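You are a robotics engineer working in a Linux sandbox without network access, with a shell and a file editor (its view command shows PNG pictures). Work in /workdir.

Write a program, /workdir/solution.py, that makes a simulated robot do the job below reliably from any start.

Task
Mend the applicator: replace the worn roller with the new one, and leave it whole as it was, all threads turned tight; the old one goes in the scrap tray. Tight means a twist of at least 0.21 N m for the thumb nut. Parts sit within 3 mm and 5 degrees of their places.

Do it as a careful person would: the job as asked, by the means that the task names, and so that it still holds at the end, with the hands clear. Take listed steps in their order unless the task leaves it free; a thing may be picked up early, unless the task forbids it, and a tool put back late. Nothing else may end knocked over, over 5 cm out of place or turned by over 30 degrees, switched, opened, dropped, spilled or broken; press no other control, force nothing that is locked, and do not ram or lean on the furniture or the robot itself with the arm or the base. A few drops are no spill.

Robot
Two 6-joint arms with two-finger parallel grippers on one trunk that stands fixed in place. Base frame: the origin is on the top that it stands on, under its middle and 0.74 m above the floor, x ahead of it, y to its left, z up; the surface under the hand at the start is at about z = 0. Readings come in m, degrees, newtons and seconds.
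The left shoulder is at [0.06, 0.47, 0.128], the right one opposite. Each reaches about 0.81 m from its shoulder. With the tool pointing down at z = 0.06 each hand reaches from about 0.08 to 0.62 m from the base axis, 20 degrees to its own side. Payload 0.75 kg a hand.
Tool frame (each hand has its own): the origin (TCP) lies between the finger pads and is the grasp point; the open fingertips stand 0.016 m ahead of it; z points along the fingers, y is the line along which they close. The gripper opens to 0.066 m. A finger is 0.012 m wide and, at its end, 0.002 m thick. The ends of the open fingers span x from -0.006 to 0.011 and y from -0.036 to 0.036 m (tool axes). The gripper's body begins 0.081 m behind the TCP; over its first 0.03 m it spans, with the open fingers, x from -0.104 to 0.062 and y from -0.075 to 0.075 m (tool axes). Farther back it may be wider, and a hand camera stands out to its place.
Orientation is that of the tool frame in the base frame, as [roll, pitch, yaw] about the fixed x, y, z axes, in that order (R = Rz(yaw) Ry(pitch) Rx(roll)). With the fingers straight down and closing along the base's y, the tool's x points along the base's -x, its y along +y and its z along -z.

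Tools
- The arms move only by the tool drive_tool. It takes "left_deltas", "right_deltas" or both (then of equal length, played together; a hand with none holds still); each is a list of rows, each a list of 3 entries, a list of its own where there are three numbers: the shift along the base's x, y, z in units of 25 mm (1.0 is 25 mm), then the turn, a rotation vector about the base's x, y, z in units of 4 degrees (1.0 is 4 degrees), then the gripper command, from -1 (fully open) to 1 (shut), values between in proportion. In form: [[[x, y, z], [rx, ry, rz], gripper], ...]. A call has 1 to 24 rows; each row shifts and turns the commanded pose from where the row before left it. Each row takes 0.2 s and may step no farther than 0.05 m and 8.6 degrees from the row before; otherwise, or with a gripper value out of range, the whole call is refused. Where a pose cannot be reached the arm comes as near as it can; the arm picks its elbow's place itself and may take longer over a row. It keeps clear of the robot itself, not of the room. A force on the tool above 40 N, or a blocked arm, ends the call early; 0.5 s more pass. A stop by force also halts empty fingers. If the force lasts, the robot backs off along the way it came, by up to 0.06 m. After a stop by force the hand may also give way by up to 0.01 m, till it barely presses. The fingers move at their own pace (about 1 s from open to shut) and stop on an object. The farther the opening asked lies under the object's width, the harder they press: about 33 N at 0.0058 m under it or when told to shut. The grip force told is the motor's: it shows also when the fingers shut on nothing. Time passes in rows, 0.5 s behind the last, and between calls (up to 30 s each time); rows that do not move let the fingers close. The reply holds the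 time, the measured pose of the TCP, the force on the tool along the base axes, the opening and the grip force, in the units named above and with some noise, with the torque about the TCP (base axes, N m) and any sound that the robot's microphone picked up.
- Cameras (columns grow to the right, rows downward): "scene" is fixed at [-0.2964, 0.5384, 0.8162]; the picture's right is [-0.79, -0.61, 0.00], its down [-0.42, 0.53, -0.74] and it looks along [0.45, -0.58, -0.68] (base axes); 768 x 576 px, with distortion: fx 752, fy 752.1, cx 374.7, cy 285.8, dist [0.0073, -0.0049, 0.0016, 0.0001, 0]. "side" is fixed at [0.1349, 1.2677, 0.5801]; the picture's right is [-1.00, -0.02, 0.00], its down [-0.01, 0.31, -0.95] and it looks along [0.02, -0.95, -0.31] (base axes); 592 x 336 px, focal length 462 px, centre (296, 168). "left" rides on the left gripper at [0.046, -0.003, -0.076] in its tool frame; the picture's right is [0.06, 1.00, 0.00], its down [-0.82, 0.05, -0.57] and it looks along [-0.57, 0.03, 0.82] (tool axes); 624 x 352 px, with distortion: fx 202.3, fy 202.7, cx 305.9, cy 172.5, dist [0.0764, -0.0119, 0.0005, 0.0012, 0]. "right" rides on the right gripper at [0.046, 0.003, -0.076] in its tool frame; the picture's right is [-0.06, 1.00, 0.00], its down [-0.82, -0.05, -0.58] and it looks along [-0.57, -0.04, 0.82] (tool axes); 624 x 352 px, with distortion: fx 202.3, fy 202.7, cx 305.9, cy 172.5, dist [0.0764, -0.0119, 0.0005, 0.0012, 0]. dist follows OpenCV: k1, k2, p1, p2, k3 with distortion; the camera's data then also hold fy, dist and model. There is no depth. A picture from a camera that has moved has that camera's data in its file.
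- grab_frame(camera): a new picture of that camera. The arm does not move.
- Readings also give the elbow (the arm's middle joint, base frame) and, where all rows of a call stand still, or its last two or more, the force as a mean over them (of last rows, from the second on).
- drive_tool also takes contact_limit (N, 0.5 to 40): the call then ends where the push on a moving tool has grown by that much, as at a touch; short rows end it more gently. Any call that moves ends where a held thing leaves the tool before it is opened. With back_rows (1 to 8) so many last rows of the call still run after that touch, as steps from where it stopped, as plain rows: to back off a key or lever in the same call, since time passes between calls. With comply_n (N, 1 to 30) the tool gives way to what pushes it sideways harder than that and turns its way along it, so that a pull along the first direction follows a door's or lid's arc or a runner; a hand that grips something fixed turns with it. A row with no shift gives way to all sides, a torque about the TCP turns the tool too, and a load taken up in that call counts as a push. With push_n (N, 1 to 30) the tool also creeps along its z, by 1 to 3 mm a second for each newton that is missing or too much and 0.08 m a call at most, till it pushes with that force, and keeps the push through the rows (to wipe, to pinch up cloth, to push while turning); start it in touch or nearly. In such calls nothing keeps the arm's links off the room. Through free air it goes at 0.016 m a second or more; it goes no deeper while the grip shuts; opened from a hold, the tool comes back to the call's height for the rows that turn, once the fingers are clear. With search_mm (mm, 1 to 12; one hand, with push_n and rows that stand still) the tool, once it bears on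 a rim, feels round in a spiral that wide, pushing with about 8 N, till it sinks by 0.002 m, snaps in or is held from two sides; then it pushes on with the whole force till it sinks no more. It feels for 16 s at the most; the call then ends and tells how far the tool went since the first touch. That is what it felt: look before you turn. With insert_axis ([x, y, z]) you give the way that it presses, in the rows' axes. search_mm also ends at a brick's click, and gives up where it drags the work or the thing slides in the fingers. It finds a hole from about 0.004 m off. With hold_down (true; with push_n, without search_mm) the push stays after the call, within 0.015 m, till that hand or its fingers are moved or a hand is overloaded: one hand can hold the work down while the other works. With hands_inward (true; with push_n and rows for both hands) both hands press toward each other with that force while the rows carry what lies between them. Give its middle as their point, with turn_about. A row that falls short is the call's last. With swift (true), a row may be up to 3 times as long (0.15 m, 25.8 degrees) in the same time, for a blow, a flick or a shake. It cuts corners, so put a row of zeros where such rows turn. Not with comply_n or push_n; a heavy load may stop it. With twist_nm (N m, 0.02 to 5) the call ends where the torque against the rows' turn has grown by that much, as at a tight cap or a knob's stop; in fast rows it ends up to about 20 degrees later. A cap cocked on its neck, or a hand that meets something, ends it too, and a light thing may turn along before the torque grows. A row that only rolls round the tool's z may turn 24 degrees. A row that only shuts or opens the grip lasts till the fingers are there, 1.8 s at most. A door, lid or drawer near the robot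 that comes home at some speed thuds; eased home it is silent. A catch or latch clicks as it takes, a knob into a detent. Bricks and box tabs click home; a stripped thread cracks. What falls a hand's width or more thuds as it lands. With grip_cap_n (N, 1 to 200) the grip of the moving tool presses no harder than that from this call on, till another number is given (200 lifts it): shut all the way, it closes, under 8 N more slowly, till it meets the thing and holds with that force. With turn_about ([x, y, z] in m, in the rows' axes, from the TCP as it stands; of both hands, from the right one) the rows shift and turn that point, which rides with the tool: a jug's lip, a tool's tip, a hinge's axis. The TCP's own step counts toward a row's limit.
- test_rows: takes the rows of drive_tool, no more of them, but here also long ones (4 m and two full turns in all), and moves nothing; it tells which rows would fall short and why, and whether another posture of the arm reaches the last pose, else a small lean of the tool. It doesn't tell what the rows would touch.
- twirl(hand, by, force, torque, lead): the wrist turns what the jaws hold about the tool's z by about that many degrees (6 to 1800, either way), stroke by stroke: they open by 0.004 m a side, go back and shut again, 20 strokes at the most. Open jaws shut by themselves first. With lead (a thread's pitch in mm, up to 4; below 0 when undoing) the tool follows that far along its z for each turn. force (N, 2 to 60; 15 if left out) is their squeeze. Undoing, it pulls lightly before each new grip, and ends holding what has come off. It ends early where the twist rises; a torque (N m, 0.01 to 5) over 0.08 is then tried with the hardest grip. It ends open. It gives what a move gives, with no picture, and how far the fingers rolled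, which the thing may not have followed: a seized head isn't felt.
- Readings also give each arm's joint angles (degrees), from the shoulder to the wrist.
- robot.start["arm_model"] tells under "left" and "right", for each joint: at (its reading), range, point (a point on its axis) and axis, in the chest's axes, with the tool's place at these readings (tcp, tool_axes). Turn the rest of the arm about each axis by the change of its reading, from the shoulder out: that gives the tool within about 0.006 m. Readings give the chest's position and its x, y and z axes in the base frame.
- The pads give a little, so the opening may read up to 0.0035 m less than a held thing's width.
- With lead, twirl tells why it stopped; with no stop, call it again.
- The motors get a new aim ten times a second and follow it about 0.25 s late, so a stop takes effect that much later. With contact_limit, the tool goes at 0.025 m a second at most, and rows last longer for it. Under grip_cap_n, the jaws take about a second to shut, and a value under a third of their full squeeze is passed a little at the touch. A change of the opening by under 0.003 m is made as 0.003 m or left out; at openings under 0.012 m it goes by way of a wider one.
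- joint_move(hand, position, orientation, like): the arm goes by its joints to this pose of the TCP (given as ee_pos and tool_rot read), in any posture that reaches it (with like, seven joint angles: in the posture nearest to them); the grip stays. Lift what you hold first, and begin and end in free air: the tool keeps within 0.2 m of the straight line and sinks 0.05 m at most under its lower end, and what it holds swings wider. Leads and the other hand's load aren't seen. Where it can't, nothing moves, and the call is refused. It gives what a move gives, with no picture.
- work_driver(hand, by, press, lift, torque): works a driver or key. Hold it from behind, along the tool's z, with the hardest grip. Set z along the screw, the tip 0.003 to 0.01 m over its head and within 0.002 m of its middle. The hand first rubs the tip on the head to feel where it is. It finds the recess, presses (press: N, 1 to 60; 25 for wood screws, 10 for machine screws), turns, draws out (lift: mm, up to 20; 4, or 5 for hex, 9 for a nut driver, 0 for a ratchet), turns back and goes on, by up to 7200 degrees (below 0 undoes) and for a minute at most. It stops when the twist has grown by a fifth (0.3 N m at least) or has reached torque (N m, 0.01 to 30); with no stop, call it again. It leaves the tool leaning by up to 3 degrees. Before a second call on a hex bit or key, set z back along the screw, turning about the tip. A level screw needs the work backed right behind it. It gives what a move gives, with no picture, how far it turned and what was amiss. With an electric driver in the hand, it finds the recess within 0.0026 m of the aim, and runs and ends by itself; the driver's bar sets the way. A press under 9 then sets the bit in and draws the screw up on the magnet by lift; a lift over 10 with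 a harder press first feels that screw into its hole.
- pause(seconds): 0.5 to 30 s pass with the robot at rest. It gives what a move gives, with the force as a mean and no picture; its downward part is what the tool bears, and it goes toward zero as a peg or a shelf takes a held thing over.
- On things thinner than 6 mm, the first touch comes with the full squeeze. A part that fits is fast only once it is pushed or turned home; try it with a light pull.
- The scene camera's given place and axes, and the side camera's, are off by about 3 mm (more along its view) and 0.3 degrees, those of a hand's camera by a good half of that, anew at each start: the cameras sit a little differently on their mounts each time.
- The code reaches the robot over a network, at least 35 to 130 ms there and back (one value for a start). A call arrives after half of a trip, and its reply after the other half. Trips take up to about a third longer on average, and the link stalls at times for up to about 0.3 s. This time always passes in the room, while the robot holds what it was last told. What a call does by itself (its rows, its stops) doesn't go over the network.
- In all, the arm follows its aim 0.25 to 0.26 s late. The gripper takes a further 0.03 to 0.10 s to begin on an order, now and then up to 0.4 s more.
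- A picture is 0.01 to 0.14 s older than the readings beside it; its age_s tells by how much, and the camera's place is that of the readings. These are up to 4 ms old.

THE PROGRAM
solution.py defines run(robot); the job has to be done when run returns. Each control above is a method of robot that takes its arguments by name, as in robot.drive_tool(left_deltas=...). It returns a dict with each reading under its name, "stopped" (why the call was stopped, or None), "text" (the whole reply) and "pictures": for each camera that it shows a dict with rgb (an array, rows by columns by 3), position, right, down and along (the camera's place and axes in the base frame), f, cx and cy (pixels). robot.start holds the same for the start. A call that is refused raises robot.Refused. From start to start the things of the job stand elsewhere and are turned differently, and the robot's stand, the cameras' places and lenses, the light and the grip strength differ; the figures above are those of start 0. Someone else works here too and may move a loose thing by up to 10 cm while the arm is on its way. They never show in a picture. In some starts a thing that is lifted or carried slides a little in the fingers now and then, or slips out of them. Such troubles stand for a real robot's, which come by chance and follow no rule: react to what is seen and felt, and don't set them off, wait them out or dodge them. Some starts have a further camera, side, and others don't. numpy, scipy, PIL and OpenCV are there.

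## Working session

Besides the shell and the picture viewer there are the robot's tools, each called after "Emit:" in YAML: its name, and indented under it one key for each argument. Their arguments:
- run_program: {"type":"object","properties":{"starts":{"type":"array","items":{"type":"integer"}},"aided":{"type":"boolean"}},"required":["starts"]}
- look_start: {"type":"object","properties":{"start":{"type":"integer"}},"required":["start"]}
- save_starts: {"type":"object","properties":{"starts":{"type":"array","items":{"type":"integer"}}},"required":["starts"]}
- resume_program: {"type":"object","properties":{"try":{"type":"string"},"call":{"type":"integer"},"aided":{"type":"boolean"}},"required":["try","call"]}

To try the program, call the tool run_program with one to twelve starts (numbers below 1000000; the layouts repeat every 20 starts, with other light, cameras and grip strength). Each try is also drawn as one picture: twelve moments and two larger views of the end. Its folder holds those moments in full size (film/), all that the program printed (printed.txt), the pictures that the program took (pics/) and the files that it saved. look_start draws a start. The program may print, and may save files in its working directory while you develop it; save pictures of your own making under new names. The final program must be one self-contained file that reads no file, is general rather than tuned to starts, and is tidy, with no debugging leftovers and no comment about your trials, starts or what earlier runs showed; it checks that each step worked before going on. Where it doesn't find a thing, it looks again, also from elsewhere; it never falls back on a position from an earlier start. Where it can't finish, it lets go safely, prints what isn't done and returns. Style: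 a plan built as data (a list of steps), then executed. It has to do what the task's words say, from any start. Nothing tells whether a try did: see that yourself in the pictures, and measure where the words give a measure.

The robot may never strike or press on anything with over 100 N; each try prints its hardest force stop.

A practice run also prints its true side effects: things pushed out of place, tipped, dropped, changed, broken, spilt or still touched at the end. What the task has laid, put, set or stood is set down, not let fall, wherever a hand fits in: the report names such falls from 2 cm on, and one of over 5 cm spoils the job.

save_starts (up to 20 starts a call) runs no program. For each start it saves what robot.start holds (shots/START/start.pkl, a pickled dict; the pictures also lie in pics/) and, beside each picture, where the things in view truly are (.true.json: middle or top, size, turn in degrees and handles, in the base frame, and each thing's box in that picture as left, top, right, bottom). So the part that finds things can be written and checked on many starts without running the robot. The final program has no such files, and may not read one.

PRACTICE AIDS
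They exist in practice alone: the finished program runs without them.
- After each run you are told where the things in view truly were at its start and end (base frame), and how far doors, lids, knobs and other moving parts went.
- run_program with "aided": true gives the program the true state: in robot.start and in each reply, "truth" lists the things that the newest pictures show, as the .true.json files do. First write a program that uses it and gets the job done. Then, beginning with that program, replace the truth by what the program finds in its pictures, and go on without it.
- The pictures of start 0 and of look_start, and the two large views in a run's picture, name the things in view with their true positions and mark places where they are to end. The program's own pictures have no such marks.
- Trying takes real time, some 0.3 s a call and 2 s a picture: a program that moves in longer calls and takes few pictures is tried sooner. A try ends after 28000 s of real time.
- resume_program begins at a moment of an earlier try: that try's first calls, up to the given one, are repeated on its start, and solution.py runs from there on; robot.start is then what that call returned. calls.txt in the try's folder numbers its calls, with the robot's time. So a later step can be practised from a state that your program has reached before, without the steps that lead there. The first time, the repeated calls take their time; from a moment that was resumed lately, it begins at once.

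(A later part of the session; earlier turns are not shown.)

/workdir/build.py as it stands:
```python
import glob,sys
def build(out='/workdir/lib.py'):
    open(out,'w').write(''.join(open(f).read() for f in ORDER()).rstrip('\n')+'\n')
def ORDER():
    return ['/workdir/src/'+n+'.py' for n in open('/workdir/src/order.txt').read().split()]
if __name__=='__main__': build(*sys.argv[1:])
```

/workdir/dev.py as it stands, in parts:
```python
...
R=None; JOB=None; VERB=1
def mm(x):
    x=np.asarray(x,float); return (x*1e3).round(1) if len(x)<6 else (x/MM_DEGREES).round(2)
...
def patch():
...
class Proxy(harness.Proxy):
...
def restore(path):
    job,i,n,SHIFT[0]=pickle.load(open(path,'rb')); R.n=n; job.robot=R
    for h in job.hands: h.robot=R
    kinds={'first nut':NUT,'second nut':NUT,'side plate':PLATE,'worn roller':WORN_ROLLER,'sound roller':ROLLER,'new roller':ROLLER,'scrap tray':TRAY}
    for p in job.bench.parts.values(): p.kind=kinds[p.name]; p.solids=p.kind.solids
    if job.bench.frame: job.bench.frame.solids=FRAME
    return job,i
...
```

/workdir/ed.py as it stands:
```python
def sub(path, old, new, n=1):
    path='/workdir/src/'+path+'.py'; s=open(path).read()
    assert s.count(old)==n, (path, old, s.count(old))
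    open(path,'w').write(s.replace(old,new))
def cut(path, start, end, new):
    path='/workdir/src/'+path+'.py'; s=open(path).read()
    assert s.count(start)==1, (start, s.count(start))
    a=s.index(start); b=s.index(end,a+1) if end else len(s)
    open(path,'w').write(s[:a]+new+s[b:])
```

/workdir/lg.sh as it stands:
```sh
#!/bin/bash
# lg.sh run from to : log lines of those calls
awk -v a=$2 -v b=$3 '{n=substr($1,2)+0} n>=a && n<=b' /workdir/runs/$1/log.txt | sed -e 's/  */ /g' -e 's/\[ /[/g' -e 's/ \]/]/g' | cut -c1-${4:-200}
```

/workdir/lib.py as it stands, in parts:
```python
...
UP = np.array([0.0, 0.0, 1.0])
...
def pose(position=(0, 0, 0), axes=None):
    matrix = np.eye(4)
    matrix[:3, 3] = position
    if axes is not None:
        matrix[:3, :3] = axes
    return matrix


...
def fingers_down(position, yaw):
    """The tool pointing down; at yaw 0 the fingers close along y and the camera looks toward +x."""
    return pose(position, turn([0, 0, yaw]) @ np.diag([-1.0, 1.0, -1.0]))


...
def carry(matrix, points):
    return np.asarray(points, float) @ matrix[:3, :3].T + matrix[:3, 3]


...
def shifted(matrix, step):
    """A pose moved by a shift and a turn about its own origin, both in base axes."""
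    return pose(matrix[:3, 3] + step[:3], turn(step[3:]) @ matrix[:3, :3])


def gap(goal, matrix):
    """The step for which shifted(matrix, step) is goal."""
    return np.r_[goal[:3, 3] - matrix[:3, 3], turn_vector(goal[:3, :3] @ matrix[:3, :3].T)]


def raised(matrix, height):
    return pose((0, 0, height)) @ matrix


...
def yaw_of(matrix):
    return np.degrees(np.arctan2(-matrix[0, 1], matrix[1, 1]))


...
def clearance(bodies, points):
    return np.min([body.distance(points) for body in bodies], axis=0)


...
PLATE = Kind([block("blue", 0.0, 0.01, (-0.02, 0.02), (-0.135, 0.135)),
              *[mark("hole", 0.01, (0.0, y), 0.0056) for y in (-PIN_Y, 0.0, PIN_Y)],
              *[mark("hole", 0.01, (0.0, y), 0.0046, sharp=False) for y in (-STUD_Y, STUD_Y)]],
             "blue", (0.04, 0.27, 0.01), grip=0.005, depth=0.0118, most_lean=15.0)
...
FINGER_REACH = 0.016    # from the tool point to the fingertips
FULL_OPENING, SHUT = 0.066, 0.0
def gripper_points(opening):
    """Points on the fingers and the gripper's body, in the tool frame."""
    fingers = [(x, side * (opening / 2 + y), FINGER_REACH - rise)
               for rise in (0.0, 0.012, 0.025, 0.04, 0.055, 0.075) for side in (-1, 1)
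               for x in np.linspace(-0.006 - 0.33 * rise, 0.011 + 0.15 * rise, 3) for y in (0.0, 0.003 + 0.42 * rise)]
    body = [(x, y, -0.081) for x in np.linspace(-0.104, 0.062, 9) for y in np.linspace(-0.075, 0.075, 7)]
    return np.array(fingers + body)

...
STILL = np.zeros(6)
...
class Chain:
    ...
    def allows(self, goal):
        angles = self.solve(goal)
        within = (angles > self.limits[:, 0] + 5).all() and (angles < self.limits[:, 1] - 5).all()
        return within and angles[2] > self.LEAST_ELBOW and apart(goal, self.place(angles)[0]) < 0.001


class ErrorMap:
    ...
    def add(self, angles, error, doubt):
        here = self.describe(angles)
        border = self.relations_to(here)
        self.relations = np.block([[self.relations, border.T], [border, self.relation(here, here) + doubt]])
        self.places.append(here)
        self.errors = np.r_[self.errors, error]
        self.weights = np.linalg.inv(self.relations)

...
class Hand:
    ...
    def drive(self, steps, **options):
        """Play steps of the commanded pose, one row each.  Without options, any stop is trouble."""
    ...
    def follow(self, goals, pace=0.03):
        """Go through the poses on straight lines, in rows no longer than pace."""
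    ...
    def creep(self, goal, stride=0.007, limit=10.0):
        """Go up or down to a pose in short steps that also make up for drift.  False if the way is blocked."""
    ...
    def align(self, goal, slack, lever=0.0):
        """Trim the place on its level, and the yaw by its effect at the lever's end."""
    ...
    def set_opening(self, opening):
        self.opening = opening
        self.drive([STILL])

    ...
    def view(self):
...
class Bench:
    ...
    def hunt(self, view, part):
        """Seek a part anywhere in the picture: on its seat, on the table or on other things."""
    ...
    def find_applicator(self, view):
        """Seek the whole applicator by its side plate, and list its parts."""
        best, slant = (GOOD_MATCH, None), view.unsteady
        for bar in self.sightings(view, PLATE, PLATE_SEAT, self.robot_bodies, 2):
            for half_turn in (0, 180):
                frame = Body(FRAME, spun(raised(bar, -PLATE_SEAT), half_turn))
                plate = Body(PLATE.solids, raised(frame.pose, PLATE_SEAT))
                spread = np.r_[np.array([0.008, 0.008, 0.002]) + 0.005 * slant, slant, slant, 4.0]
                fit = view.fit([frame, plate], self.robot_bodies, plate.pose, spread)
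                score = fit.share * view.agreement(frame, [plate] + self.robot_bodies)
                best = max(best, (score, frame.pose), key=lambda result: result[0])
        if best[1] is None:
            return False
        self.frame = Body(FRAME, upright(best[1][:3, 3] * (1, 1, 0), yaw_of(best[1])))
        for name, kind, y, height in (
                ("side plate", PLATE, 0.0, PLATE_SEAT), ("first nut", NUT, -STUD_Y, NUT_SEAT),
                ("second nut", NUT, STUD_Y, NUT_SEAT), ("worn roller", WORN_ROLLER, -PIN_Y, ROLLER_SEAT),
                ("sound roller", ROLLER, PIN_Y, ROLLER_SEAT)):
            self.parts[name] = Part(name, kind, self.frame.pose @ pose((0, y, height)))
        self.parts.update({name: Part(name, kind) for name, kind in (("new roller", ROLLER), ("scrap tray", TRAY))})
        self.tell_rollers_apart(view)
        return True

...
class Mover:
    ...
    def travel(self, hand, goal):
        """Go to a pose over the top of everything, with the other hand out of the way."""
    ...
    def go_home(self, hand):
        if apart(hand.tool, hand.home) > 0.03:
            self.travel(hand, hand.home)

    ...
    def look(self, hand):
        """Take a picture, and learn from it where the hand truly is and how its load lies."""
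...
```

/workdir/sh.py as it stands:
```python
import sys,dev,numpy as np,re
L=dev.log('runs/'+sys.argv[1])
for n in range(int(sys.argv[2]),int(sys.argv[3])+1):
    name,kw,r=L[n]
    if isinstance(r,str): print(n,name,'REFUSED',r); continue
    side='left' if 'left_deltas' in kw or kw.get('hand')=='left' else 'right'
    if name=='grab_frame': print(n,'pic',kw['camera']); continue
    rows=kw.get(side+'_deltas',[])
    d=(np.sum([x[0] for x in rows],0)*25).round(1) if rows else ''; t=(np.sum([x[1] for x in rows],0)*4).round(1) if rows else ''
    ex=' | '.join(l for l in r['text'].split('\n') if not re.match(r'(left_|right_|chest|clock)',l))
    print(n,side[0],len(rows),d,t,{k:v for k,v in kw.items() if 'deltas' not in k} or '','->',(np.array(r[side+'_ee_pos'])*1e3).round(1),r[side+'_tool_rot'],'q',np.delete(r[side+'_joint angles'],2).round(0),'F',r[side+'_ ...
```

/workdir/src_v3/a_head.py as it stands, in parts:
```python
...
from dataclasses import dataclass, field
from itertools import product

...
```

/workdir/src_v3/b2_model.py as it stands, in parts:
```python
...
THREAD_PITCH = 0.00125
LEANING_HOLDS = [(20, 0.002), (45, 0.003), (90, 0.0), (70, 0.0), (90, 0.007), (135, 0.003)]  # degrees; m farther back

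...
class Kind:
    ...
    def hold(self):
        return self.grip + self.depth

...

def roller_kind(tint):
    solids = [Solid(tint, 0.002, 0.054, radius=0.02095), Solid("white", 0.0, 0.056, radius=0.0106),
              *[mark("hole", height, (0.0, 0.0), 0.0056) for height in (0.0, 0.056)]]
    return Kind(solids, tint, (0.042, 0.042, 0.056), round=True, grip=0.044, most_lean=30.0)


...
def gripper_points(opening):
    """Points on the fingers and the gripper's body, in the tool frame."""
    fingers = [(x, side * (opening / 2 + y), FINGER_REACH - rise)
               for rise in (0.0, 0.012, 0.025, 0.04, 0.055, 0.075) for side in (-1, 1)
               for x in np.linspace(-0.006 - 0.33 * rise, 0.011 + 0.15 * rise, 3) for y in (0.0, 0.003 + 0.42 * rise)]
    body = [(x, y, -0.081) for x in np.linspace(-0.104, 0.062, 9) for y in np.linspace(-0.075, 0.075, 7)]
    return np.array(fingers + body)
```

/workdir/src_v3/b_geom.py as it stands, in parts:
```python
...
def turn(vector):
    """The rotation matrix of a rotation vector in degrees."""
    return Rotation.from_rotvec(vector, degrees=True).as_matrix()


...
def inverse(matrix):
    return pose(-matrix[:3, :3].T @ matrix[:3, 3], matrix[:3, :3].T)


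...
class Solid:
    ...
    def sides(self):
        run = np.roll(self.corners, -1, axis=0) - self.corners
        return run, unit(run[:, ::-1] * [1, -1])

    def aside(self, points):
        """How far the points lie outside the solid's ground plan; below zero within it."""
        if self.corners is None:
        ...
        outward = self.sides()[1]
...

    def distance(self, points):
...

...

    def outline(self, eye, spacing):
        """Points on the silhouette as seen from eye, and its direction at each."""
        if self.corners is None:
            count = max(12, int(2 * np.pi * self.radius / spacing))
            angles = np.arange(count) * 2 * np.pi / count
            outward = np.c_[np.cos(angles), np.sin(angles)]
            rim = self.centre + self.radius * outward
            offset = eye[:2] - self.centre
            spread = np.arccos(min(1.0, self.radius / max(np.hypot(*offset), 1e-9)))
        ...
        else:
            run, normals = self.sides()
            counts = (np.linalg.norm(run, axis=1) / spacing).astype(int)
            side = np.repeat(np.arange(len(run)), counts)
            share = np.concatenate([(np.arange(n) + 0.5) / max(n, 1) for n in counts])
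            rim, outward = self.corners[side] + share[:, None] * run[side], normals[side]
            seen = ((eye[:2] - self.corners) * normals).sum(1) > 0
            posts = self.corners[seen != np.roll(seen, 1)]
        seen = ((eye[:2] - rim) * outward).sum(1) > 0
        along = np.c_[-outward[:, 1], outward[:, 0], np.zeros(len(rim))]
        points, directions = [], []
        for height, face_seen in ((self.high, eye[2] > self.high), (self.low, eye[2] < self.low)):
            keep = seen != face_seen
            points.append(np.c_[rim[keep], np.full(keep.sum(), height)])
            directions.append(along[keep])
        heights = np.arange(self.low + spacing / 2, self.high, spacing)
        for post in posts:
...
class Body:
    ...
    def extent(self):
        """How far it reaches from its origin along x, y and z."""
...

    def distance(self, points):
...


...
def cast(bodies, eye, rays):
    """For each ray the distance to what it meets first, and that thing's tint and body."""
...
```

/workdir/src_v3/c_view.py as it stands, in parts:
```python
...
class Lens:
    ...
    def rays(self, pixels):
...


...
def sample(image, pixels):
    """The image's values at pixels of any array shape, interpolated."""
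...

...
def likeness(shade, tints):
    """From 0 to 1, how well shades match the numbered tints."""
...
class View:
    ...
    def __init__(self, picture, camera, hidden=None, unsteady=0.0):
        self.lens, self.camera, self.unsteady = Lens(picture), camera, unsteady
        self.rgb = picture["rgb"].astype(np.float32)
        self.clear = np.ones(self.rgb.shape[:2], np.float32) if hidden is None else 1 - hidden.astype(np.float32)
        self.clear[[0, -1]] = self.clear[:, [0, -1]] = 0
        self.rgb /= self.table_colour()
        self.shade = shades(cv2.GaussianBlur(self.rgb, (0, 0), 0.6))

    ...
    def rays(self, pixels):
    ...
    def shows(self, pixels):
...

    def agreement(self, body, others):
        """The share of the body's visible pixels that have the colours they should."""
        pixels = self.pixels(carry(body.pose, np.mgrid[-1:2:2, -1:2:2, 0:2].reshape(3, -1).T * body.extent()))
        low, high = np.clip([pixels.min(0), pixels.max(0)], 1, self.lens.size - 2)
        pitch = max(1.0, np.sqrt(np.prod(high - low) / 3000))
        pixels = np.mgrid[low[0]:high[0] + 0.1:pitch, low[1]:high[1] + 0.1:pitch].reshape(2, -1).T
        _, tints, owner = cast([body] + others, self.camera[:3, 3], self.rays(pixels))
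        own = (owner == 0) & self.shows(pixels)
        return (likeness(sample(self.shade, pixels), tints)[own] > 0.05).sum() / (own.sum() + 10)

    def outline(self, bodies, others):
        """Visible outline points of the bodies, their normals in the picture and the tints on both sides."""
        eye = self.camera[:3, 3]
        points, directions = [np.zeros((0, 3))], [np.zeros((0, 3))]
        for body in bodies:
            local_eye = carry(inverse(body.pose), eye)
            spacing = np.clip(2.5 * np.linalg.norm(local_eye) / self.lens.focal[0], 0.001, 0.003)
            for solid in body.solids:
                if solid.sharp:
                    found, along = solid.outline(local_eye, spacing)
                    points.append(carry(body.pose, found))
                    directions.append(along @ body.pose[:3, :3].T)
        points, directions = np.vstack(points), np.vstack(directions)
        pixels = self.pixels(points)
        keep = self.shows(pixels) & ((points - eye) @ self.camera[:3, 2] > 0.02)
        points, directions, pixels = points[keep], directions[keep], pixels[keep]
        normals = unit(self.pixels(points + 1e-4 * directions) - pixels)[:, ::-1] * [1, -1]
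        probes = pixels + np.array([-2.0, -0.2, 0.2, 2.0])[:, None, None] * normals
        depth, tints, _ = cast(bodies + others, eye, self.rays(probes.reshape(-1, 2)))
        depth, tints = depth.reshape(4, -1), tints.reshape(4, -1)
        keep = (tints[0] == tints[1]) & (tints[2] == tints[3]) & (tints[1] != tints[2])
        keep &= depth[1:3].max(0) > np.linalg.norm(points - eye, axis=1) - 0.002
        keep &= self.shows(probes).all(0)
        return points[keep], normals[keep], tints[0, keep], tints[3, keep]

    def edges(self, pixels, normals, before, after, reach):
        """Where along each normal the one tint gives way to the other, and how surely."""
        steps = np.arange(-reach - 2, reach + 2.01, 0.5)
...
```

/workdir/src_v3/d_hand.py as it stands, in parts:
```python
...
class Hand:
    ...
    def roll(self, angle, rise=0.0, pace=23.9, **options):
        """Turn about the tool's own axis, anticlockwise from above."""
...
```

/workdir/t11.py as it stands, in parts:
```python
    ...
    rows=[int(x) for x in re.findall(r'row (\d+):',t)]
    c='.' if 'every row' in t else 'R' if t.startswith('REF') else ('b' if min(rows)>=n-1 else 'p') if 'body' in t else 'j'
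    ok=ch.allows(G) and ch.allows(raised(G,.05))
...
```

```bash
cd /workdir && cat > exp6.py <<'E'
import dev, lib, numpy as np, traceback, builtins, sys
from lib import *
P=builtins.print
def T(R,*names):
    t=R.truth; t=t['things'] if isinstance(t,dict) else t
    return [(x['name'][:6],(np.array(x['centre'])*1e3).round().astype(int).tolist(),x['yaw'],x['tilt']) for x in t if 'centre' in x and x['name'] in names]
def run(robot):
  try:
    dev.R=R=dev.Proxy(robot); dev.patch(); job,_=dev.restore('/workdir/runs/013_start0/ck4.pkl'); dev.JOB=job
    for p in job.bench.parts.values(): p.fell=False
    for h in job.hands: h.dead_ends=[]; h.out_of_reach=False
    h=job.hands[0]; plate=job.bench.parts['side plate']
    # drag
    for force,way in ((5,1),(10,-1)):
        top=carry(plate.pose,(0,0.03,0.01)); tool=fingers_down(top+FINGER_REACH*UP,yaw_of(plate.pose)+90)
        h.opening=SHUT; job.travel(h,raised(tool,0.03)); h.creep(raised(tool,0.002)); h.drive([STILL]*5,push_n=force)
        side=plate.pose[:3,0]*way; a=h.tool[:3,3].copy()
        h.drive([np.r_[side*0.004,0,0,0]]*8,push_n=force); P('drag',force,'moved',dev.mm(h.tool[:3,3]-a),'z',dev.mm(h.tool[:3,3]),h.force,h.stopped)
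        h.opening=FULL_OPENING; h.follow([raised(h.tool,0.08)]); v=job.look(h); job.bench.hunt(v,plate); P(T(R,'side plate'))
    # off-centre
    for s in (0.04,0.075):
        tool=fingers_down(carry(plate.pose,(0,s,PLATE.hold+0.001)),yaw_of(plate.pose)+90)
        h.opening=0.06; job.travel(h,raised(tool,0.03)); job.look(h); h.creep(tool); h.align(tool,0.002); h.set_opening(SHUT)
        h.follow([raised(tool,0.05)],pace=0.01); h.drive([STILL]*5); h.view(); P('off',s,T(R,'side plate'),h.width,h.force)
        h.follow([raised(tool,0.012)],pace=0.01); h.creep(tool); h.set_opening(0.06); h.follow([raised(h.tool,0.08)]); v=job.look(h); job.bench.hunt(v,plate); P(T(R,'side plate'))
    job.go_home(h)
    def test(goals):
        rows=[]; c=h.command
        for G in goals:
            d=gap(G,c); c=G; rows.append([(d[:3]/.025).tolist(),(d[3:]/4).tolist(),-1])
        return robot.test_rows(**{h.side+'_deltas':rows})['text']
    seen=set()
    for bearing in (20,70):
      for r in (0.12,0.14,0.16,0.18):
        for lean in (0,20):
            out=''
            for yaw in range(-150,151,50):
                d=np.array([np.cos(np.radians(bearing)),np.sin(np.radians(bearing)),0])
                G=shifted(fingers_down(np.r_[h.chain.shoulder,0.021]+r*d,bearing+yaw),np.r_[0,0,0,np.cross(UP,d)*lean])
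                t=test([pose(np.r_[h.chain.shoulder,0.2]+0.22*d,G[:3,:3]),raised(G,0.13),G]); ok='every row' in t
                room=clearance(job.bench.robot_bodies,carry(G,gripper_points(0.053))).min()
                out+=f" {'ok' if ok else 'J' if 'joint' in t else 'B' if 'body' in t else 'X'}{'+' if h.chain.allows(G) and h.chain.allows(raised(G,.13)) else '-'}{room*1e3:.0f}"
                if not ok and t[40:90] not in seen and len(seen)<5: seen.add(t[40:90]); P(t[:200])
            P(bearing,r,lean,out)
  except Exception: traceback.print_exc(file=sys.stdout)
E
cat > solution.py <<'E'
import sys; sys.path.insert(0,'/workdir')
import exp6
def run(robot): exp6.run(robot)
E
python3 build.py && python3 -c "import exp6"
```

```text
(no output)
```

Emit:
resume_program:
  try: "013_start0"
  call: 81
  aided: true

```text
start 0: the program ran to its end; ended at 143 s after 1 calls; force stops 0; side effects: none; picture: runs/015_start0/film.png
truly, at the start (base frame, m): side plate middle [0.18, -0.15, 0.083], turned -90.0 degrees; roller middle [0.18, -0.09, 0.047], turned -90.0 degrees; brass guide middle [0.18, -0.15, 0.047], turned -90.0 degrees; roller middle [0.332, 0.112, 0.028], turned 179.0 degrees; thumb nut middle [0.18, -0.035, 0.097], turned -90.0 degrees; thumb nut middle [0.18, -0.265, 0.097], turned -90.0 degrees; worn roller middle [0.18, -0.21, 0.047], turned -90.0 degrees; scrap tray top [0.2, 0.215, 0.004], turned -90.0 degrees; taped stock carton middle [0.53, 0.36, 0.05], turned -92.0 degrees; leaflet middle [0.507, -0.101, 0.133], turned -82.0 degrees; scrap tray middle [0.2, 0.215, 0.018], turned -90.0 degrees
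truly, at the end (base frame, m): side plate middle [0.18, -0.15, 0.083], turned -90.0 degrees; roller middle [0.18, -0.09, 0.047], turned -90.0 degrees; brass guide middle [0.18, -0.15, 0.047], turned -90.0 degrees; roller middle [0.332, 0.112, 0.028], turned 179.0 degrees; thumb nut middle [0.18, -0.035, 0.1], turned 146.0 degrees; thumb nut middle [0.271, -0.365, 0.009], turned -146.0 degrees; worn roller middle [0.18, -0.21, 0.047], turned -90.0 degrees; scrap tray top [0.2, 0.215, 0.004], turned -90.0 degrees; scrap tray middle [0.2, 0.215, 0.018], turned -90.0 degrees; leaflet middle [0.507, -0.101, 0.133], turned -82.0 degrees; taped stock carton middle [0.53, 0.36, 0.05], turned -92.0 degrees
[146 141] !! stopped in row 4 (right hand): the held thing left the tool; the commanded pose is now the measured one []
Traceback (most recent call last):
  File "/workdir/exp6.py", line 16, in run
    h.opening=SHUT; job.travel(h,raised(tool,0.03)); h.creep(raised(tool,0.002)); h.drive([STILL]*5,push_n=force)
                    ~~~~~~~~~~^^^^^^^^^^^^^^^^^^^^^
  File "/workdir/dev.py", line 37, in g
    r=f(self,*a,**k)
  File "/workdir/lib.py", line 1250, in travel
    hand.follow(way + [hand.eased(goal)])
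    ~~~~~~~~~~~^^^^^^^^^^^^^^^^^^^^^^^^^^
  File "/workdir/lib.py", line 809, in follow
    self.drive(steps)
    ~~~~~~~~~~^^^^^^^
  File "/workdir/dev.py", line 37, in g
    r=f(self,*a,**k)
  File "/workdir/lib.py", line 793, in drive
    raise Trouble(f"the {self.side} hand was {self.stopped}")
lib.Trouble: the right hand was stopped in row 4 (right hand): the held thing left the tool; the commanded pose is now the measured one
```

Emit:
resume_program:
  try: "013_start0"
  call: 145
  aided: true

```text
start 0: the program ran to its end; ended at 303 s after 162 calls; force stops 0; side effects: none; picture: runs/016_start0/film.png
truly, at the start (base frame, m): side plate middle [0.18, -0.15, 0.083], turned -90.0 degrees; roller middle [0.18, -0.09, 0.047], turned -90.0 degrees; brass guide middle [0.18, -0.15, 0.047], turned -90.0 degrees; roller middle [0.332, 0.112, 0.028], turned 179.0 degrees; thumb nut middle [0.18, -0.035, 0.097], turned -90.0 degrees; thumb nut middle [0.18, -0.265, 0.097], turned -90.0 degrees; worn roller middle [0.18, -0.21, 0.047], turned -90.0 degrees; scrap tray top [0.2, 0.215, 0.004], turned -90.0 degrees; taped stock carton middle [0.53, 0.36, 0.05], turned -92.0 degrees; leaflet middle [0.507, -0.101, 0.133], turned -82.0 degrees; scrap tray middle [0.2, 0.215, 0.018], turned -90.0 degrees
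truly, at the end (base frame, m): side plate middle [-0.019, -0.185, 0.005], turned -45.0 degrees; roller middle [0.18, -0.09, 0.047], turned -90.0 degrees; brass guide middle [0.18, -0.15, 0.047], turned -90.0 degrees; roller middle [0.332, 0.112, 0.028], turned 179.0 degrees; thumb nut middle [-0.006, -0.283, 0.009], turned -83.0 degrees; thumb nut middle [0.271, -0.365, 0.009], turned -146.0 degrees; worn roller middle [0.18, -0.21, 0.047], turned -90.0 degrees; scrap tray top [0.2, 0.215, 0.004], turned -90.0 degrees; scrap tray middle [0.2, 0.215, 0.018], turned -90.0 degrees; taped stock carton middle [0.53, 0.36, 0.05], turned -92.0 degrees; leaflet middle [0.507, -0.101, 0.133], turned -82.0 degrees; white sock roll middle [-0.06, -0.61, 0.031], turned -79.0 degrees
drag 5 moved [16.7 20.4  0.1] z [  -8.1 -138.3   26.9] [-1.3 -6.8  5.7] None
[('side p', [6, -156, 5], -48.0, 0)]
drag 10 moved [-14.8 -14.    0.2] z [ -26.7 -151.4   26.9] [ 2.8  4.6 12.6] None
[('side p', [-16, -175, 5], -45.0, 0)]
off 0.04 [('side p', [-20, -188, 41], -45.0, 2)] 0.0396 [-0.3  0.7 -6.6]
[('side p', [-18, -180, 5], -45.0, 0)]
off 0.075 [('side p', [-21, -193, 39], -45.0, 2)] 0.0396 [-0.3  1.3 -6.3]
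[('side p', [-19, -185, 5], -45.0, 0)]
right hand would fall short: row 3 (row 3: the arm would meet the robot's body; short by 0.082 m and 0.0 degrees; no clear posture reaches the last pose from here)
20 0.12 0  B+-45 B+-12 B+-32 B+3 B+-32 B+-12 B+-45
20 0.12 20  B+-19 B+-1 B+-2 B+8 B+-2 B+-1 B+-19
20 0.14 0  B+-37 B+4 B+-12 B+23 B+-12 B+4 B+-37
20 0.14 20  B+-5 B+6 B+7 ok+27 B+7 B+6 ok+-5
20 0.16 0  B+-20 B+18 B+8 ok+43 B+8 B+18 B+-20
20 0.16 20  ok+14 B+25 ok+27 ok+47 B+27 B+25 ok+14
20 0.18 0  ok+-1 B+32 ok+28 ok+63 B+28 B+32 ok+-1
20 0.18 20  ok+34 ok+44 ok+46 ok+66 ok+46 ok+44 ok+34
right hand would fall short: row 1, 2, 3 (row 1: joint 6 at its end (1 is at the shoulder); short by 0.033 m and 28.0 degrees; no clear posture reaches the last pose from here)
70 0.12 0  B+-45 B+-12 B+-32 B+3 B+-32 B+-12 J+-45
70 0.12 20  B+-19 B+-1 B+-2 B+8 B+-2 B+-1 J+-19
70 0.14 0  B+-37 B+4 B+-12 B+23 B+-12 B+4 J+-37
70 0.14 20  B+-5 B+6 B+7 ok+27 B+7 B+6 J+-5
70 0.16 0  B+-20 B+18 B+8 ok+43 B+8 B+18 J+-20
70 0.16 20  ok+14 ok+25 ok+27 ok+47 ok+27 ok+25 J+14
70 0.18 0  ok+-1 ok+32 ok+28 ok+63 ok+28 ok+32 J+-1
70 0.18 20  ok+34 ok+44 ok+46 ok+66 ok+46 ok+44 J+34
```

```bash
cd /workdir && grep -n "!!" runs/014_start20/log.txt | head -3; n=$(grep "!!" runs/014_start20/log.txt | head -1 | sed 's/\[\([0-9]*\) .*/\1/'); python3 sh.py 014_start20 $((n-6)) $((n+1)) 120; echo; ./lg.sh 014_start38 215 224 190; python3 sh.py 014_start38 216 224 60; echo; n=$(grep "met something" runs/013_start5/log.txt | head -1 | sed 's/\[\([0-9]*\) .*/\1/'); ./lg.sh 013_start5 $((n-9)) $n 190;  python3 sh.py 013_start5 $((n-7)) $n 60
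```

```text
80:[153 227] !! stopped in row 1 (right hand): the force on the tool passed its limit at 44 N (the readings are from after the stop); the commanded pose is now the measured one []
114:[205 276] !! DROP worn roller []
147 r 3 [ -0.8  -2.1 -49.1] [2.8 3.6 0.7]  -> [ -14.4 -160.6   39. ] [-176.8, 3.6, -40.3] q [104.   2. 127.  -1.  46. -35.] F [-0.8, 0.3, -0.8] w 0.0398 right joints allow a turn about the tool's z of: [210.0, -140.0]
148 r 1 [ -1.5   0.9 -10. ] [0.1 0.1 0. ]  -> [ -14.9 -159.9   28.4] [-176.8, 3.6, -40.3] q [104.   3. 128.  -1.  44. -35.] F [0.4, 0.6, -0.4] w 0.0398 right joints allow a turn about the tool's z of: [210.0, -140.0]
149 r 1 [-1.4  0.3 -6.6] [0.1 0.1 0.1]  -> [ -16.2 -159.3   21.4] [-177.0, 4.0, -40.5] q [104.   4. 128.  -0.  43. -35.] F [0.2, 1.3, 0.0] w 0.0398 right joints allow a turn about the tool's z of: [210.0, -140.0]
150 r 1 [-0.5 -0.4 -3. ] [0.1 0.  0.2]  -> [ -17.4 -159.6   18.6] [-177.0, 4.0, -40.3] q [104.   5. 128.  -0.  42. -35.] F [-1.0, 0.0, -0.7] w 0.0398 right joints allow a turn about the tool's z of: [210.0, -140.0]
151 r 1 [ 0.4 -0.2 -3. ] [0.1 0.  0.1]  -> [ -17.3 -159.8   16.7] [-176.9, 4.0, -40.6] q [104.   5. 129.  -0.  42. -35.] F [1.2, -3.8, 13.7] w 0.0398 right joints allow a turn about the tool's z of: [210.0, -140.0]
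152 r 1 [ 0.2 -0.  -3. ] [0.1 0.1 0.3]  -> [ -17.3 -159.9   16.7] [-176.9, 4.2, -40.6] q [104.   5. 129.  -0.  41. -35.] F [0.7, -9.0, 22.0] w 0.0398 right joints allow a turn about the tool's z of: [210.0, -140.0]
153 r 1 [0. 0. 0.] [0. 0. 0.]  -> [ -24.4 -166.2   17. ] [-177.4, 3.9, -41.3] q [106.   4. 129.  -0.  42. -33.] F [0.2, -0.2, -1.0] w 0.0582 right joints allow a turn about the tool's z of: [210.0, -140.0] | stops so far: 1, the hardest at 44 N | stopped in row
154 r 1 [ 0.  0. 12.] [0. 0. 0.]  -> [ -23.4 -169.    23.6] [-178.1, 3.5, -41.1] q [105.   3. 129.   0.  44. -34.] F [-0.6, 0.2, -2.3] w 0.0621 right joints allow a turn about the tool's z of: [210.0, -140.0] | stops so far: 1, the hardest at 44 N

[217 311] creep True 3 miss [-0.1 -0.9 0.9 0. -0. -0.2] r tool [106. -390.7 186.6] yaw 106 lean 0.2 q6 -42 lag [-0.4 2. 3.7] w 0.0659 F [-1.3 -2.2 -3.2] T 0.0
[218 318] travel miss [-0.9 1.3 -2.5 0.1 -0.3 -0.1] r tool [245.2 -419.3 69.4] yaw 78 lean 30.2 q6 -74 lag [-0.9 1.3 -2.4] w 0.053 F [0.3 0.6 2.3] T 0.09
[219 318] sight r True 351 0.79 jump [0.4 0.7 0. 0. -0.2 0.]
[219 318] confirm second nut True 58 0.88 ag 0.98 at [240.7 -405.2 13.7] d [1.4 -0.6 -1.4 1.5 -0.3 -3.5] | true [234 -419 14] d [1.6 -0.9 -0.6] tilt 91.6/90 yaw -16.0
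[224 322] creep False 4 miss [-0.1 -0. -1.4 -0.3 -0.1 0.2] r tool [245. -419.2 28.1] yaw 75 lean 30.3 q6 -76 lag [-1.4 1.3 -4.7] w 0.0519 F [0.2 -0.5 17.6] T 0.06
[224 322] T: x: the right hand met something on its way to the second nut
[224 322] recover
216 r 1 [-0.5  0.4 12. ] [-0.  -0.1  0.1]  -> [  98.4 -392.3  179.6] [179.2, 1.8, -77.7] q [ 60. -56. 139.   2.  96. -42.] F [-1.5, -1.7, -3.9] w 0.0659 right joints allow a turn about the tool's z of: [210.0, -13
217 r 1 [-0.6  0.1  6.6] [-0.  -0.1  0.1]  -> [  97.7 -391.4  186.5] [179.4, 1.7, -77.2] q [ 61. -56. 138.   2.  97. -42.] F [-1.3, -2.2, -3.2] w 0.0659 right joints allow a turn about the tool's z of: [210.0, -13
218 r 10 [ 143.7  -30.3 -124.3] [ -0.9  30.1 -26.9]  -> [ 241.9 -421.    68.3] [150.1, -0.4, -105.6] q [  5.  -3. 132.  10.  80. -74.] F [0.3, 0.6, 2.3] w 0.053 right joints allow a turn about the tool's z of: [250.0, -10
219 pic right
220 r 1 [  0.5  -2.  -13.6] [ 1.5 -0.1 -3.6]  -> [ 242.  -423.    54.3] [149.9, 0.8, -109.2] q [  2.  -1. 133.  12.  76. -74.] F [0.9, -0.7, 2.1] w 0.053 right joints allow a turn about the tool's z of: [250.0, -10
221 r 1 [ -0.4   1.  -12. ] [ 0.1 -0.1 -0. ]  -> [ 242.7 -422.1   41.4] [149.8, 1.0, -109.4] q [  2.   1. 134.  12.  73. -75.] F [1.1, 0.5, 2.2] w 0.053 right joints allow a turn about the tool's z of: [250.0, -10
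222 r 1 [ -0.9   0.3 -12. ] [ 0.  -0.1  0. ]  -> [ 241.5 -421.8   30.6] [149.8, 1.3, -109.3] q [  2.   3. 135.  12.  71. -76.] F [0.7, 0.2, 1.5] w 0.053 right joints allow a turn about the tool's z of: [250.0, -10
223 r 1 [ 0.1  0.1 -4.1] [-0.1 -0.  -0. ]  -> [ 241.5 -421.6   27.5] [149.8, 1.3, -109.4] q [  2.   3. 135.  12.  70. -76.] F [1.1, -0.4, 13.1] w 0.0523 right joints allow a turn about the tool's z of: [250.0, -10
224 r 1 [ 0.1 -0.1 -1.6] [-0.1 -0.   0. ]  -> [ 241.8 -421.7   27.2] [149.8, 1.4, -109.6] q [  2.   3. 135.  13.  70. -76.] F [0.2, -0.5, 17.6] w 0.0519 right joints allow a turn about the tool's z of: [250.0, -10

[201 279] creep False 3 miss [-0.5 -0.8 -7.6 0.1 -0.1 0.3] r tool [164.7 73.3 44.8] yaw 75 lean 1.3 q6 6 lag [1.4 1.5 1.5] w 0.041 F [0.4 1.9 11.3] T -0.08
[204 279] sight r True 65 0.81 jump [0.1 0.1 0.1 0. -0. -0.]
[204 279] confirm worn roller True 132 0.88 ag 0.82 at [164.7 73. 0.] d [0.2 0.2 0. 0.1 -0. -0.] | bel-true [0.3 0.9 0.] tilt 0.1/0 yaw -75.0
[205 287] travel miss [-1.3 -4.8 3.2 0.3 -0.6 0.1] r tool [251.3 -357. 246.8] yaw -0 lean 0.7 q6 33 lag [-1.3 -4.8 3.2] w 0.064 F [3.4 2. 1.3] T -0.01
[206 291] travel miss [2.5 0.8 0.1 -0.4 -0. -0.3] l tool [162.2 72.2 96.9] yaw -75 lean 0.4 q6 -1 lag [2.5 0.8 0.1] w 0.0659 F [0.1 -1. 2.2] T 0.05
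[207 291] sight l True 550 0.89 jump [2.9 -10.2 -1.6 -1.7 -2.8 2.4]
[207 291] confirm worn roller True 80 0.59 ag 0.81 at [186. 71. -0.] d [21.3 -2. -0. 0. -0. -0.] | bel-true [-29.4 1.9 -1.] tilt 0.1/1 yaw -75.0
[210 294] creep False 2 miss [1. 0.5 -26. -0. -0. -0.1] l tool [185. 70.5 70.] yaw -75 lean 0.1 q6 7 lag [3.8 1.1 -9.] w 0.0657 F [-3. 5.2 21.2] T 0.16
[210 294] T: put the worn roller in the scrap tray: the left hand met something on its way to the worn roller
[210 294] recover
203 r 3 [-1.3 -1.5 50.4] [-1.1  0.4 -0.8]  -> [159.   76.2  89. ] [-179.7, -2.3, -106.4] q [80. 48. 41.  0. 93.  6.] F [-2.3, -9.7, -1.6] w 0.064 right joints allow a turn about the tool's z of: [160.0, -18
204 pic right
205 r 19 [  86.8 -436.2  153.4] [  0.5  -1.9 -74.7]  -> [ 247.3 -353.9  247.8] [-179.2, -0.3, 178.8] q [ 32. -26. 111.  -0.  95.  33.] F [3.4, 2.0, 1.3] w 0.064 right joints allow a turn about the tool's z of: [140.0, -20
206 l 15 [ -85.5 -289.  -153. ] [ -0.5   0.3 -75.1]  -> [162.2  72.2  96.9] [179.9, -0.4, 105.2] q [76. 14. 97. -0. 70.  1.] F [0.1, -1.0, 2.2] w 0.0659 left joints allow a turn about the tool's z of: [170.0, -170
207 pic left
208 l 1 [17.8  7.5 -9.8] [ 1.4  3.  -2.4]  -> [180.8  79.9  85.6] [-177.7, -2.0, 102.9] q [72. 16. 97.  2. 70. -6.] F [-0.1, 1.6, 1.0] w 0.0659 left joints allow a turn about the tool's z of: [160.0, -180
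209 l 1 [  1.4   0.5 -12. ] [ 0.   0.1 -0.2]  -> [180.6  80.3  74.3] [-177.6, -2.5, 102.3] q [72. 17. 98.  2. 68. -7.] F [-0.1, -1.1, 2.0] w 0.0659 left joints allow a turn about the tool's z of: [160.0, -180
210 l 1 [  1.6   0.2 -12. ] [-0.1  0.   0.1]  -> [181.6  80.1  72.2] [-177.5, -2.1, 102.7] q [72. 17. 98.  2. 68. -7.] F [-3.0, 5.2, 21.2] w 0.0657 left joints allow a turn about the tool's z of: [160.0, -180
```

```bash
cd /workdir
python3 - <<'E'
from ed import *
cut('b_geom','    def outline(self, eye, spacing):','        seen = ((eye[:2] - rim) * outward)','''    def rim(self, spacing):
        """Points round its ground plan, and the outward direction at each."""
        if self.corners is None:
            count = max(12, int(2 * np.pi * self.radius / spacing))
            angles = np.arange(count) * 2 * np.pi / count
            outward = np.c_[np.cos(angles), np.sin(angles)]
            return self.centre + self.radius * outward, outward
        run, normals = self.sides()
        counts = (np.linalg.norm(run, axis=1) / spacing).astype(int)
        side = np.repeat(np.arange(len(run)), counts)
        share = np.concatenate([(np.arange(n) + 0.5) / max(n, 1) for n in counts])
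        return self.corners[side] + share[:, None] * run[side], normals[side]

    def skin(self, spacing):
        """Evenly spread points on its surface, each with its outward direction (rows of six numbers)."""
        rim, outward = self.rim(spacing)
        face = np.mgrid[-40:41, -40:41].reshape(2, -1).T * spacing
        face = face[self.aside(face) < 0]
        count = round((self.high - self.low) / spacing)
        heights = self.low + (np.arange(count) + 0.5) / max(count, 1) * (self.high - self.low)
        return ([(*point, z, *way, 0) for point, way in zip(rim, outward) for z in heights]
                + [(*point, z, 0, 0, way) for point in face for z, way in ((self.low, -1), (self.high, 1))])

    def outline(self, eye, spacing):
        """Points on the silhouette as seen from eye, and its direction at each."""
        rim, outward = self.rim(spacing)
        if self.corners is None:
            offset = eye[:2] - self.centre
            spread = np.arccos(min(1.0, self.radius / max(np.hypot(*offset), 1e-9)))
            angles = np.arctan2(offset[1], offset[0]) + np.array([-spread, spread])
            posts = self.centre + self.radius * np.c_[np.cos(angles), np.sin(angles)]
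            posts = posts if spread > 0 else posts[:0]
        else:
            seen = ((eye[:2] - self.corners) * self.sides()[1]).sum(1) > 0
            posts = self.corners[seen != np.roll(seen, 1)]
''')
sub('a_head','from itertools import product','from functools import cached_property\nfrom itertools import islice, product')
cut('b2_model','LEANING_HOLDS = ','def roller_kind','''PLAIN, RIGHTING, SHIFTING = range(3)    # a hold is good for fitting a part, for standing it up, or only for moving it
LEANING_HOLDS = [(20, 0.002), (45, 0.003), (90, 0.0), (70, 0.0), (90, 0.006), (90, 0.011), (135, 0.003)]
# degrees, and how much farther back the fingers stay


@dataclass
class Hold:
    """A way to take a part."""
    pose: np.ndarray        # of the part, in the tool frame
    opening: float          # of the fingers round it
    use: int = PLAIN
    cost: float = 0.0


@dataclass(eq=False)
class Kind:
    """A sort of thing: its solids, with the origin under its middle, and how it is held."""
    solids: list
    tint: str               # the colour by which it is sought
    size: tuple
    round: bool = False
    grip: float = 0.0       # how high over its foot the pads squeeze it
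    depth: float = 0.0      # how far ahead of the tool point that is
    most_lean: float = 0.0  # how far the tool may lean from its axis when it is fitted

    @property
    def middle(self):
        return self.size[2] / 2 * UP

    @cached_property
    def skin(self):
        """Evenly spread points on its surface, with their outward directions and tints."""
        rows = np.array([(*row, TINT_NUMBER[solid.tint]) for solid in self.solids for row in solid.skin(self.size[0] / 9)])
        rows = rows[Body(self.solids, pose()).distance(rows[:, :3] + 5e-6 * rows[:, 3:6]) > 0]
        return rows[:, :3], rows[:, 3:6], rows[:, 6].astype(int)

    def footprint(self):
        """Points along its foot; discs of its own width around them cover the foot."""
        run = (self.size[1] - self.size[0]) / 2 + (0.0 if self.round else 0.008)
        return np.linspace(-run, run, 1 + int(run / 0.008))[:, None] * (0, 1, 0)

    def width(self, held):
        """How wide it is between the fingers when it has this pose in the tool frame."""
        return self.size[np.abs(held[1, :3]).argmax()]

    def opening(self, held, margin=0.022):
        return min(FULL_OPENING, self.width(held) + margin)

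    @cached_property
    def holds(self):
        """All the ways to take it, the plainest first."""
        def way(use, cost, point=(0, 0, self.grip), yaw=90, lean=0, back=0.0, sideways=0):
            tool = pose(point, turn([0, sideways, 0])) @ fingers_down((0, 0, 0), yaw) @ pose(axes=turn([0, lean, 0]))
            return inverse(tool @ pose((0, 0, -self.depth - back))), use, cost

        if self.round:
            ways = [way(PLAIN, 0.0), way(SHIFTING, 0.01, self.middle, sideways=90)]
            ways += [way(RIGHTING if lean < 50 else SHIFTING, lean * 5e-5 + back / 2, lean=sign * lean, back=back)
                     for lean, back in LEANING_HOLDS for sign in (1, -1)]
        else:
            ways = []
            for yaw, along in product((90, -90), (0.0, 0.04, -0.04, 0.08, -0.08, 0.11, -0.11)):
                ways += [way(RIGHTING if along or lean else PLAIN, abs(along) / 10 + abs(lean) * 1e-4,
                             (0, along, self.grip), yaw, lean, abs(lean) * 1e-4) for lean in (0, 20, -20)]
                ways.append(way(RIGHTING, 0.005 + abs(along) / 10, (0.007, along, self.grip), yaw, sideways=90))
        holds = [Hold(held, self.opening(held, margin), use, cost + extra)
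                 for held, use, cost in ways for margin, extra in ((0.022, 0.0), (0.01, 0.012))]
        return sorted(holds, key=lambda hold: hold.cost)


''')
sub('b2_model','''               for rise in (0.0, 0.012, 0.025, 0.04, 0.055, 0.075) for side in (-1, 1)
               for x in np.linspace(-0.006 - 0.33 * rise, 0.011 + 0.15 * rise, 3) for y in (0.0, 0.003 + 0.42 * rise)]''','''               for rise in (0.0, 0.006, 0.013, 0.021, 0.03, 0.042, 0.056, 0.075) for side in (-1, 1)
               for x in np.linspace(-0.006 - 0.33 * rise, 0.011 + 0.15 * rise, 3) for y in (0.0, 0.003 + 0.42 * rise)]''')
cut('c_view','    def agreement(self, body, others):','    def outline(self, bodies, others):','''    def agreement(self, body, others):
        """The share of the body's visible pixels that have the colours they should, unless its colour spills over."""
        pixels = self.pixels(carry(body.pose, np.mgrid[-1:2:2, -1:2:2, 0:2].reshape(3, -1).T * body.extent()))
        low, high = np.clip([pixels.min(0) - 6, pixels.max(0) + 6], 1, self.lens.size - 2)
        pitch = max(1.0, np.sqrt(np.prod(high - low) / 4000))
        grid = np.mgrid[low[0]:high[0] + 0.1:pitch, low[1]:high[1] + 0.1:pitch]
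        pixels = grid.reshape(2, -1).T
        _, tints, owner = cast([body] + others, self.camera[:3, 3], self.rays(pixels))
        shade, shown = sample(self.shade, pixels), self.shows(pixels)
        right, own = likeness(shade, tints) > 0.05, (owner == 0) & shown
        beside = pitch * cv2.distanceTransform((owner != 0).astype(np.uint8).reshape(grid.shape[1:]), cv2.DIST_L2, 3).ravel()
        border = shown & (beside > 2) & (beside < 4 + 2 * pitch)
        spilt = ~right & (likeness(shade, TINT_NUMBER[body.solids[0].tint]) > 0.05)
        return right[own].sum() / (own.sum() + 10) * (1 - spilt[border].sum() / (border.sum() + 10))

    def evidence(self, kind, others):
        """A function that tells for many poses at once how much of the picture a thing would explain there."""
        points, normals, tints = kind.skin
        pixels = np.mgrid[:self.lens.size[0]:2, :self.lens.size[1]:2].T
        eye, shade, shape = self.camera[:3, 3], self.shade[::2, ::2], pixels.shape[:2]
        depth, expected, owner = (part.reshape(shape) for part in cast(others, eye, self.rays(pixels).reshape(-1, 3)))
        depth, expected = np.where(owner < 0, np.inf, depth + 0.01), likeness(shade, expected) ** 0.5
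        own, tints = np.unique(tints, return_inverse=True)
        own = np.stack([likeness(shade, tint) ** 0.5 for tint in own])
        votes = (own / (own + expected + 0.1) - 0.45) * self.clear[::2, ::2]

        def explained(poses):
            axes = poses[:, :3, :3].transpose(0, 2, 1)
            spots = points @ axes + poses[:, None, :3, 3]
            far = np.linalg.norm(spots - eye, axis=-1)
            area = np.maximum(((eye - spots) * (normals @ axes)).sum(-1), 0) / far ** 3
            column, row = np.moveaxis(np.clip(np.rint(self.pixels(spots) / 2), 0, (shape[1] - 1, shape[0] - 1)).astype(int), -1, 0)
            return (votes[tints, row, column] * area * (far < depth[row, column])).sum(1)

        return explained

''')
sub('c_view','''        self.clear[[0, -1]] = self.clear[:, [0, -1]] = 0''','''        self.clear[[0, -2, -1]] = self.clear[:, [0, -2, -1]] = 0''')
E
grep -n "kind.hold\|\.hold\b\|\.opening\b" src/*.py | grep -v "self.opening\|hand.opening" | cut -c1-170
```

```text
src/d_hand.py:267:        centre = carry(held, (0, 0, part.kind.hold)) * (1, 0, 1)
src/d_hand.py:269:        self.load, self.held, part.state = part, pose(centre - axes[:, 2] * part.kind.hold, axes), HELD
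src/d_hand.py:275:        self.set_opening(part.kind.opening)
src/f_moves.py:49:            level = SAFE_LEVEL + (hand.load.kind.hold if hand.load else FINGER_REACH)
src/f_moves.py:111:        outline = gripper_points(part.kind.opening)
src/f_moves.py:125:        for held, guise, hand in product(part.kind.holds(plain=not stopovers), part.guises(origin), self.hands):
src/f_moves.py:170:        hover = part.kind.size[2] - part.kind.hold + FINGER_REACH + 0.025
src/f_moves.py:213:        hand.follow([hand.eased(raised(hand.tool, part.kind.size[2] - part.kind.hold + FINGER_REACH + 0.025))], pace=0.02)
src/g_job.py:95:        return hand.wound(fingers_down((*nut.seat[:2, 3], nut.pose[2, 3] + NUT.hold), yaw_of(hand.tool)), wrist)
src/g_job.py:199:        hand.set_opening(NUT.opening)
```

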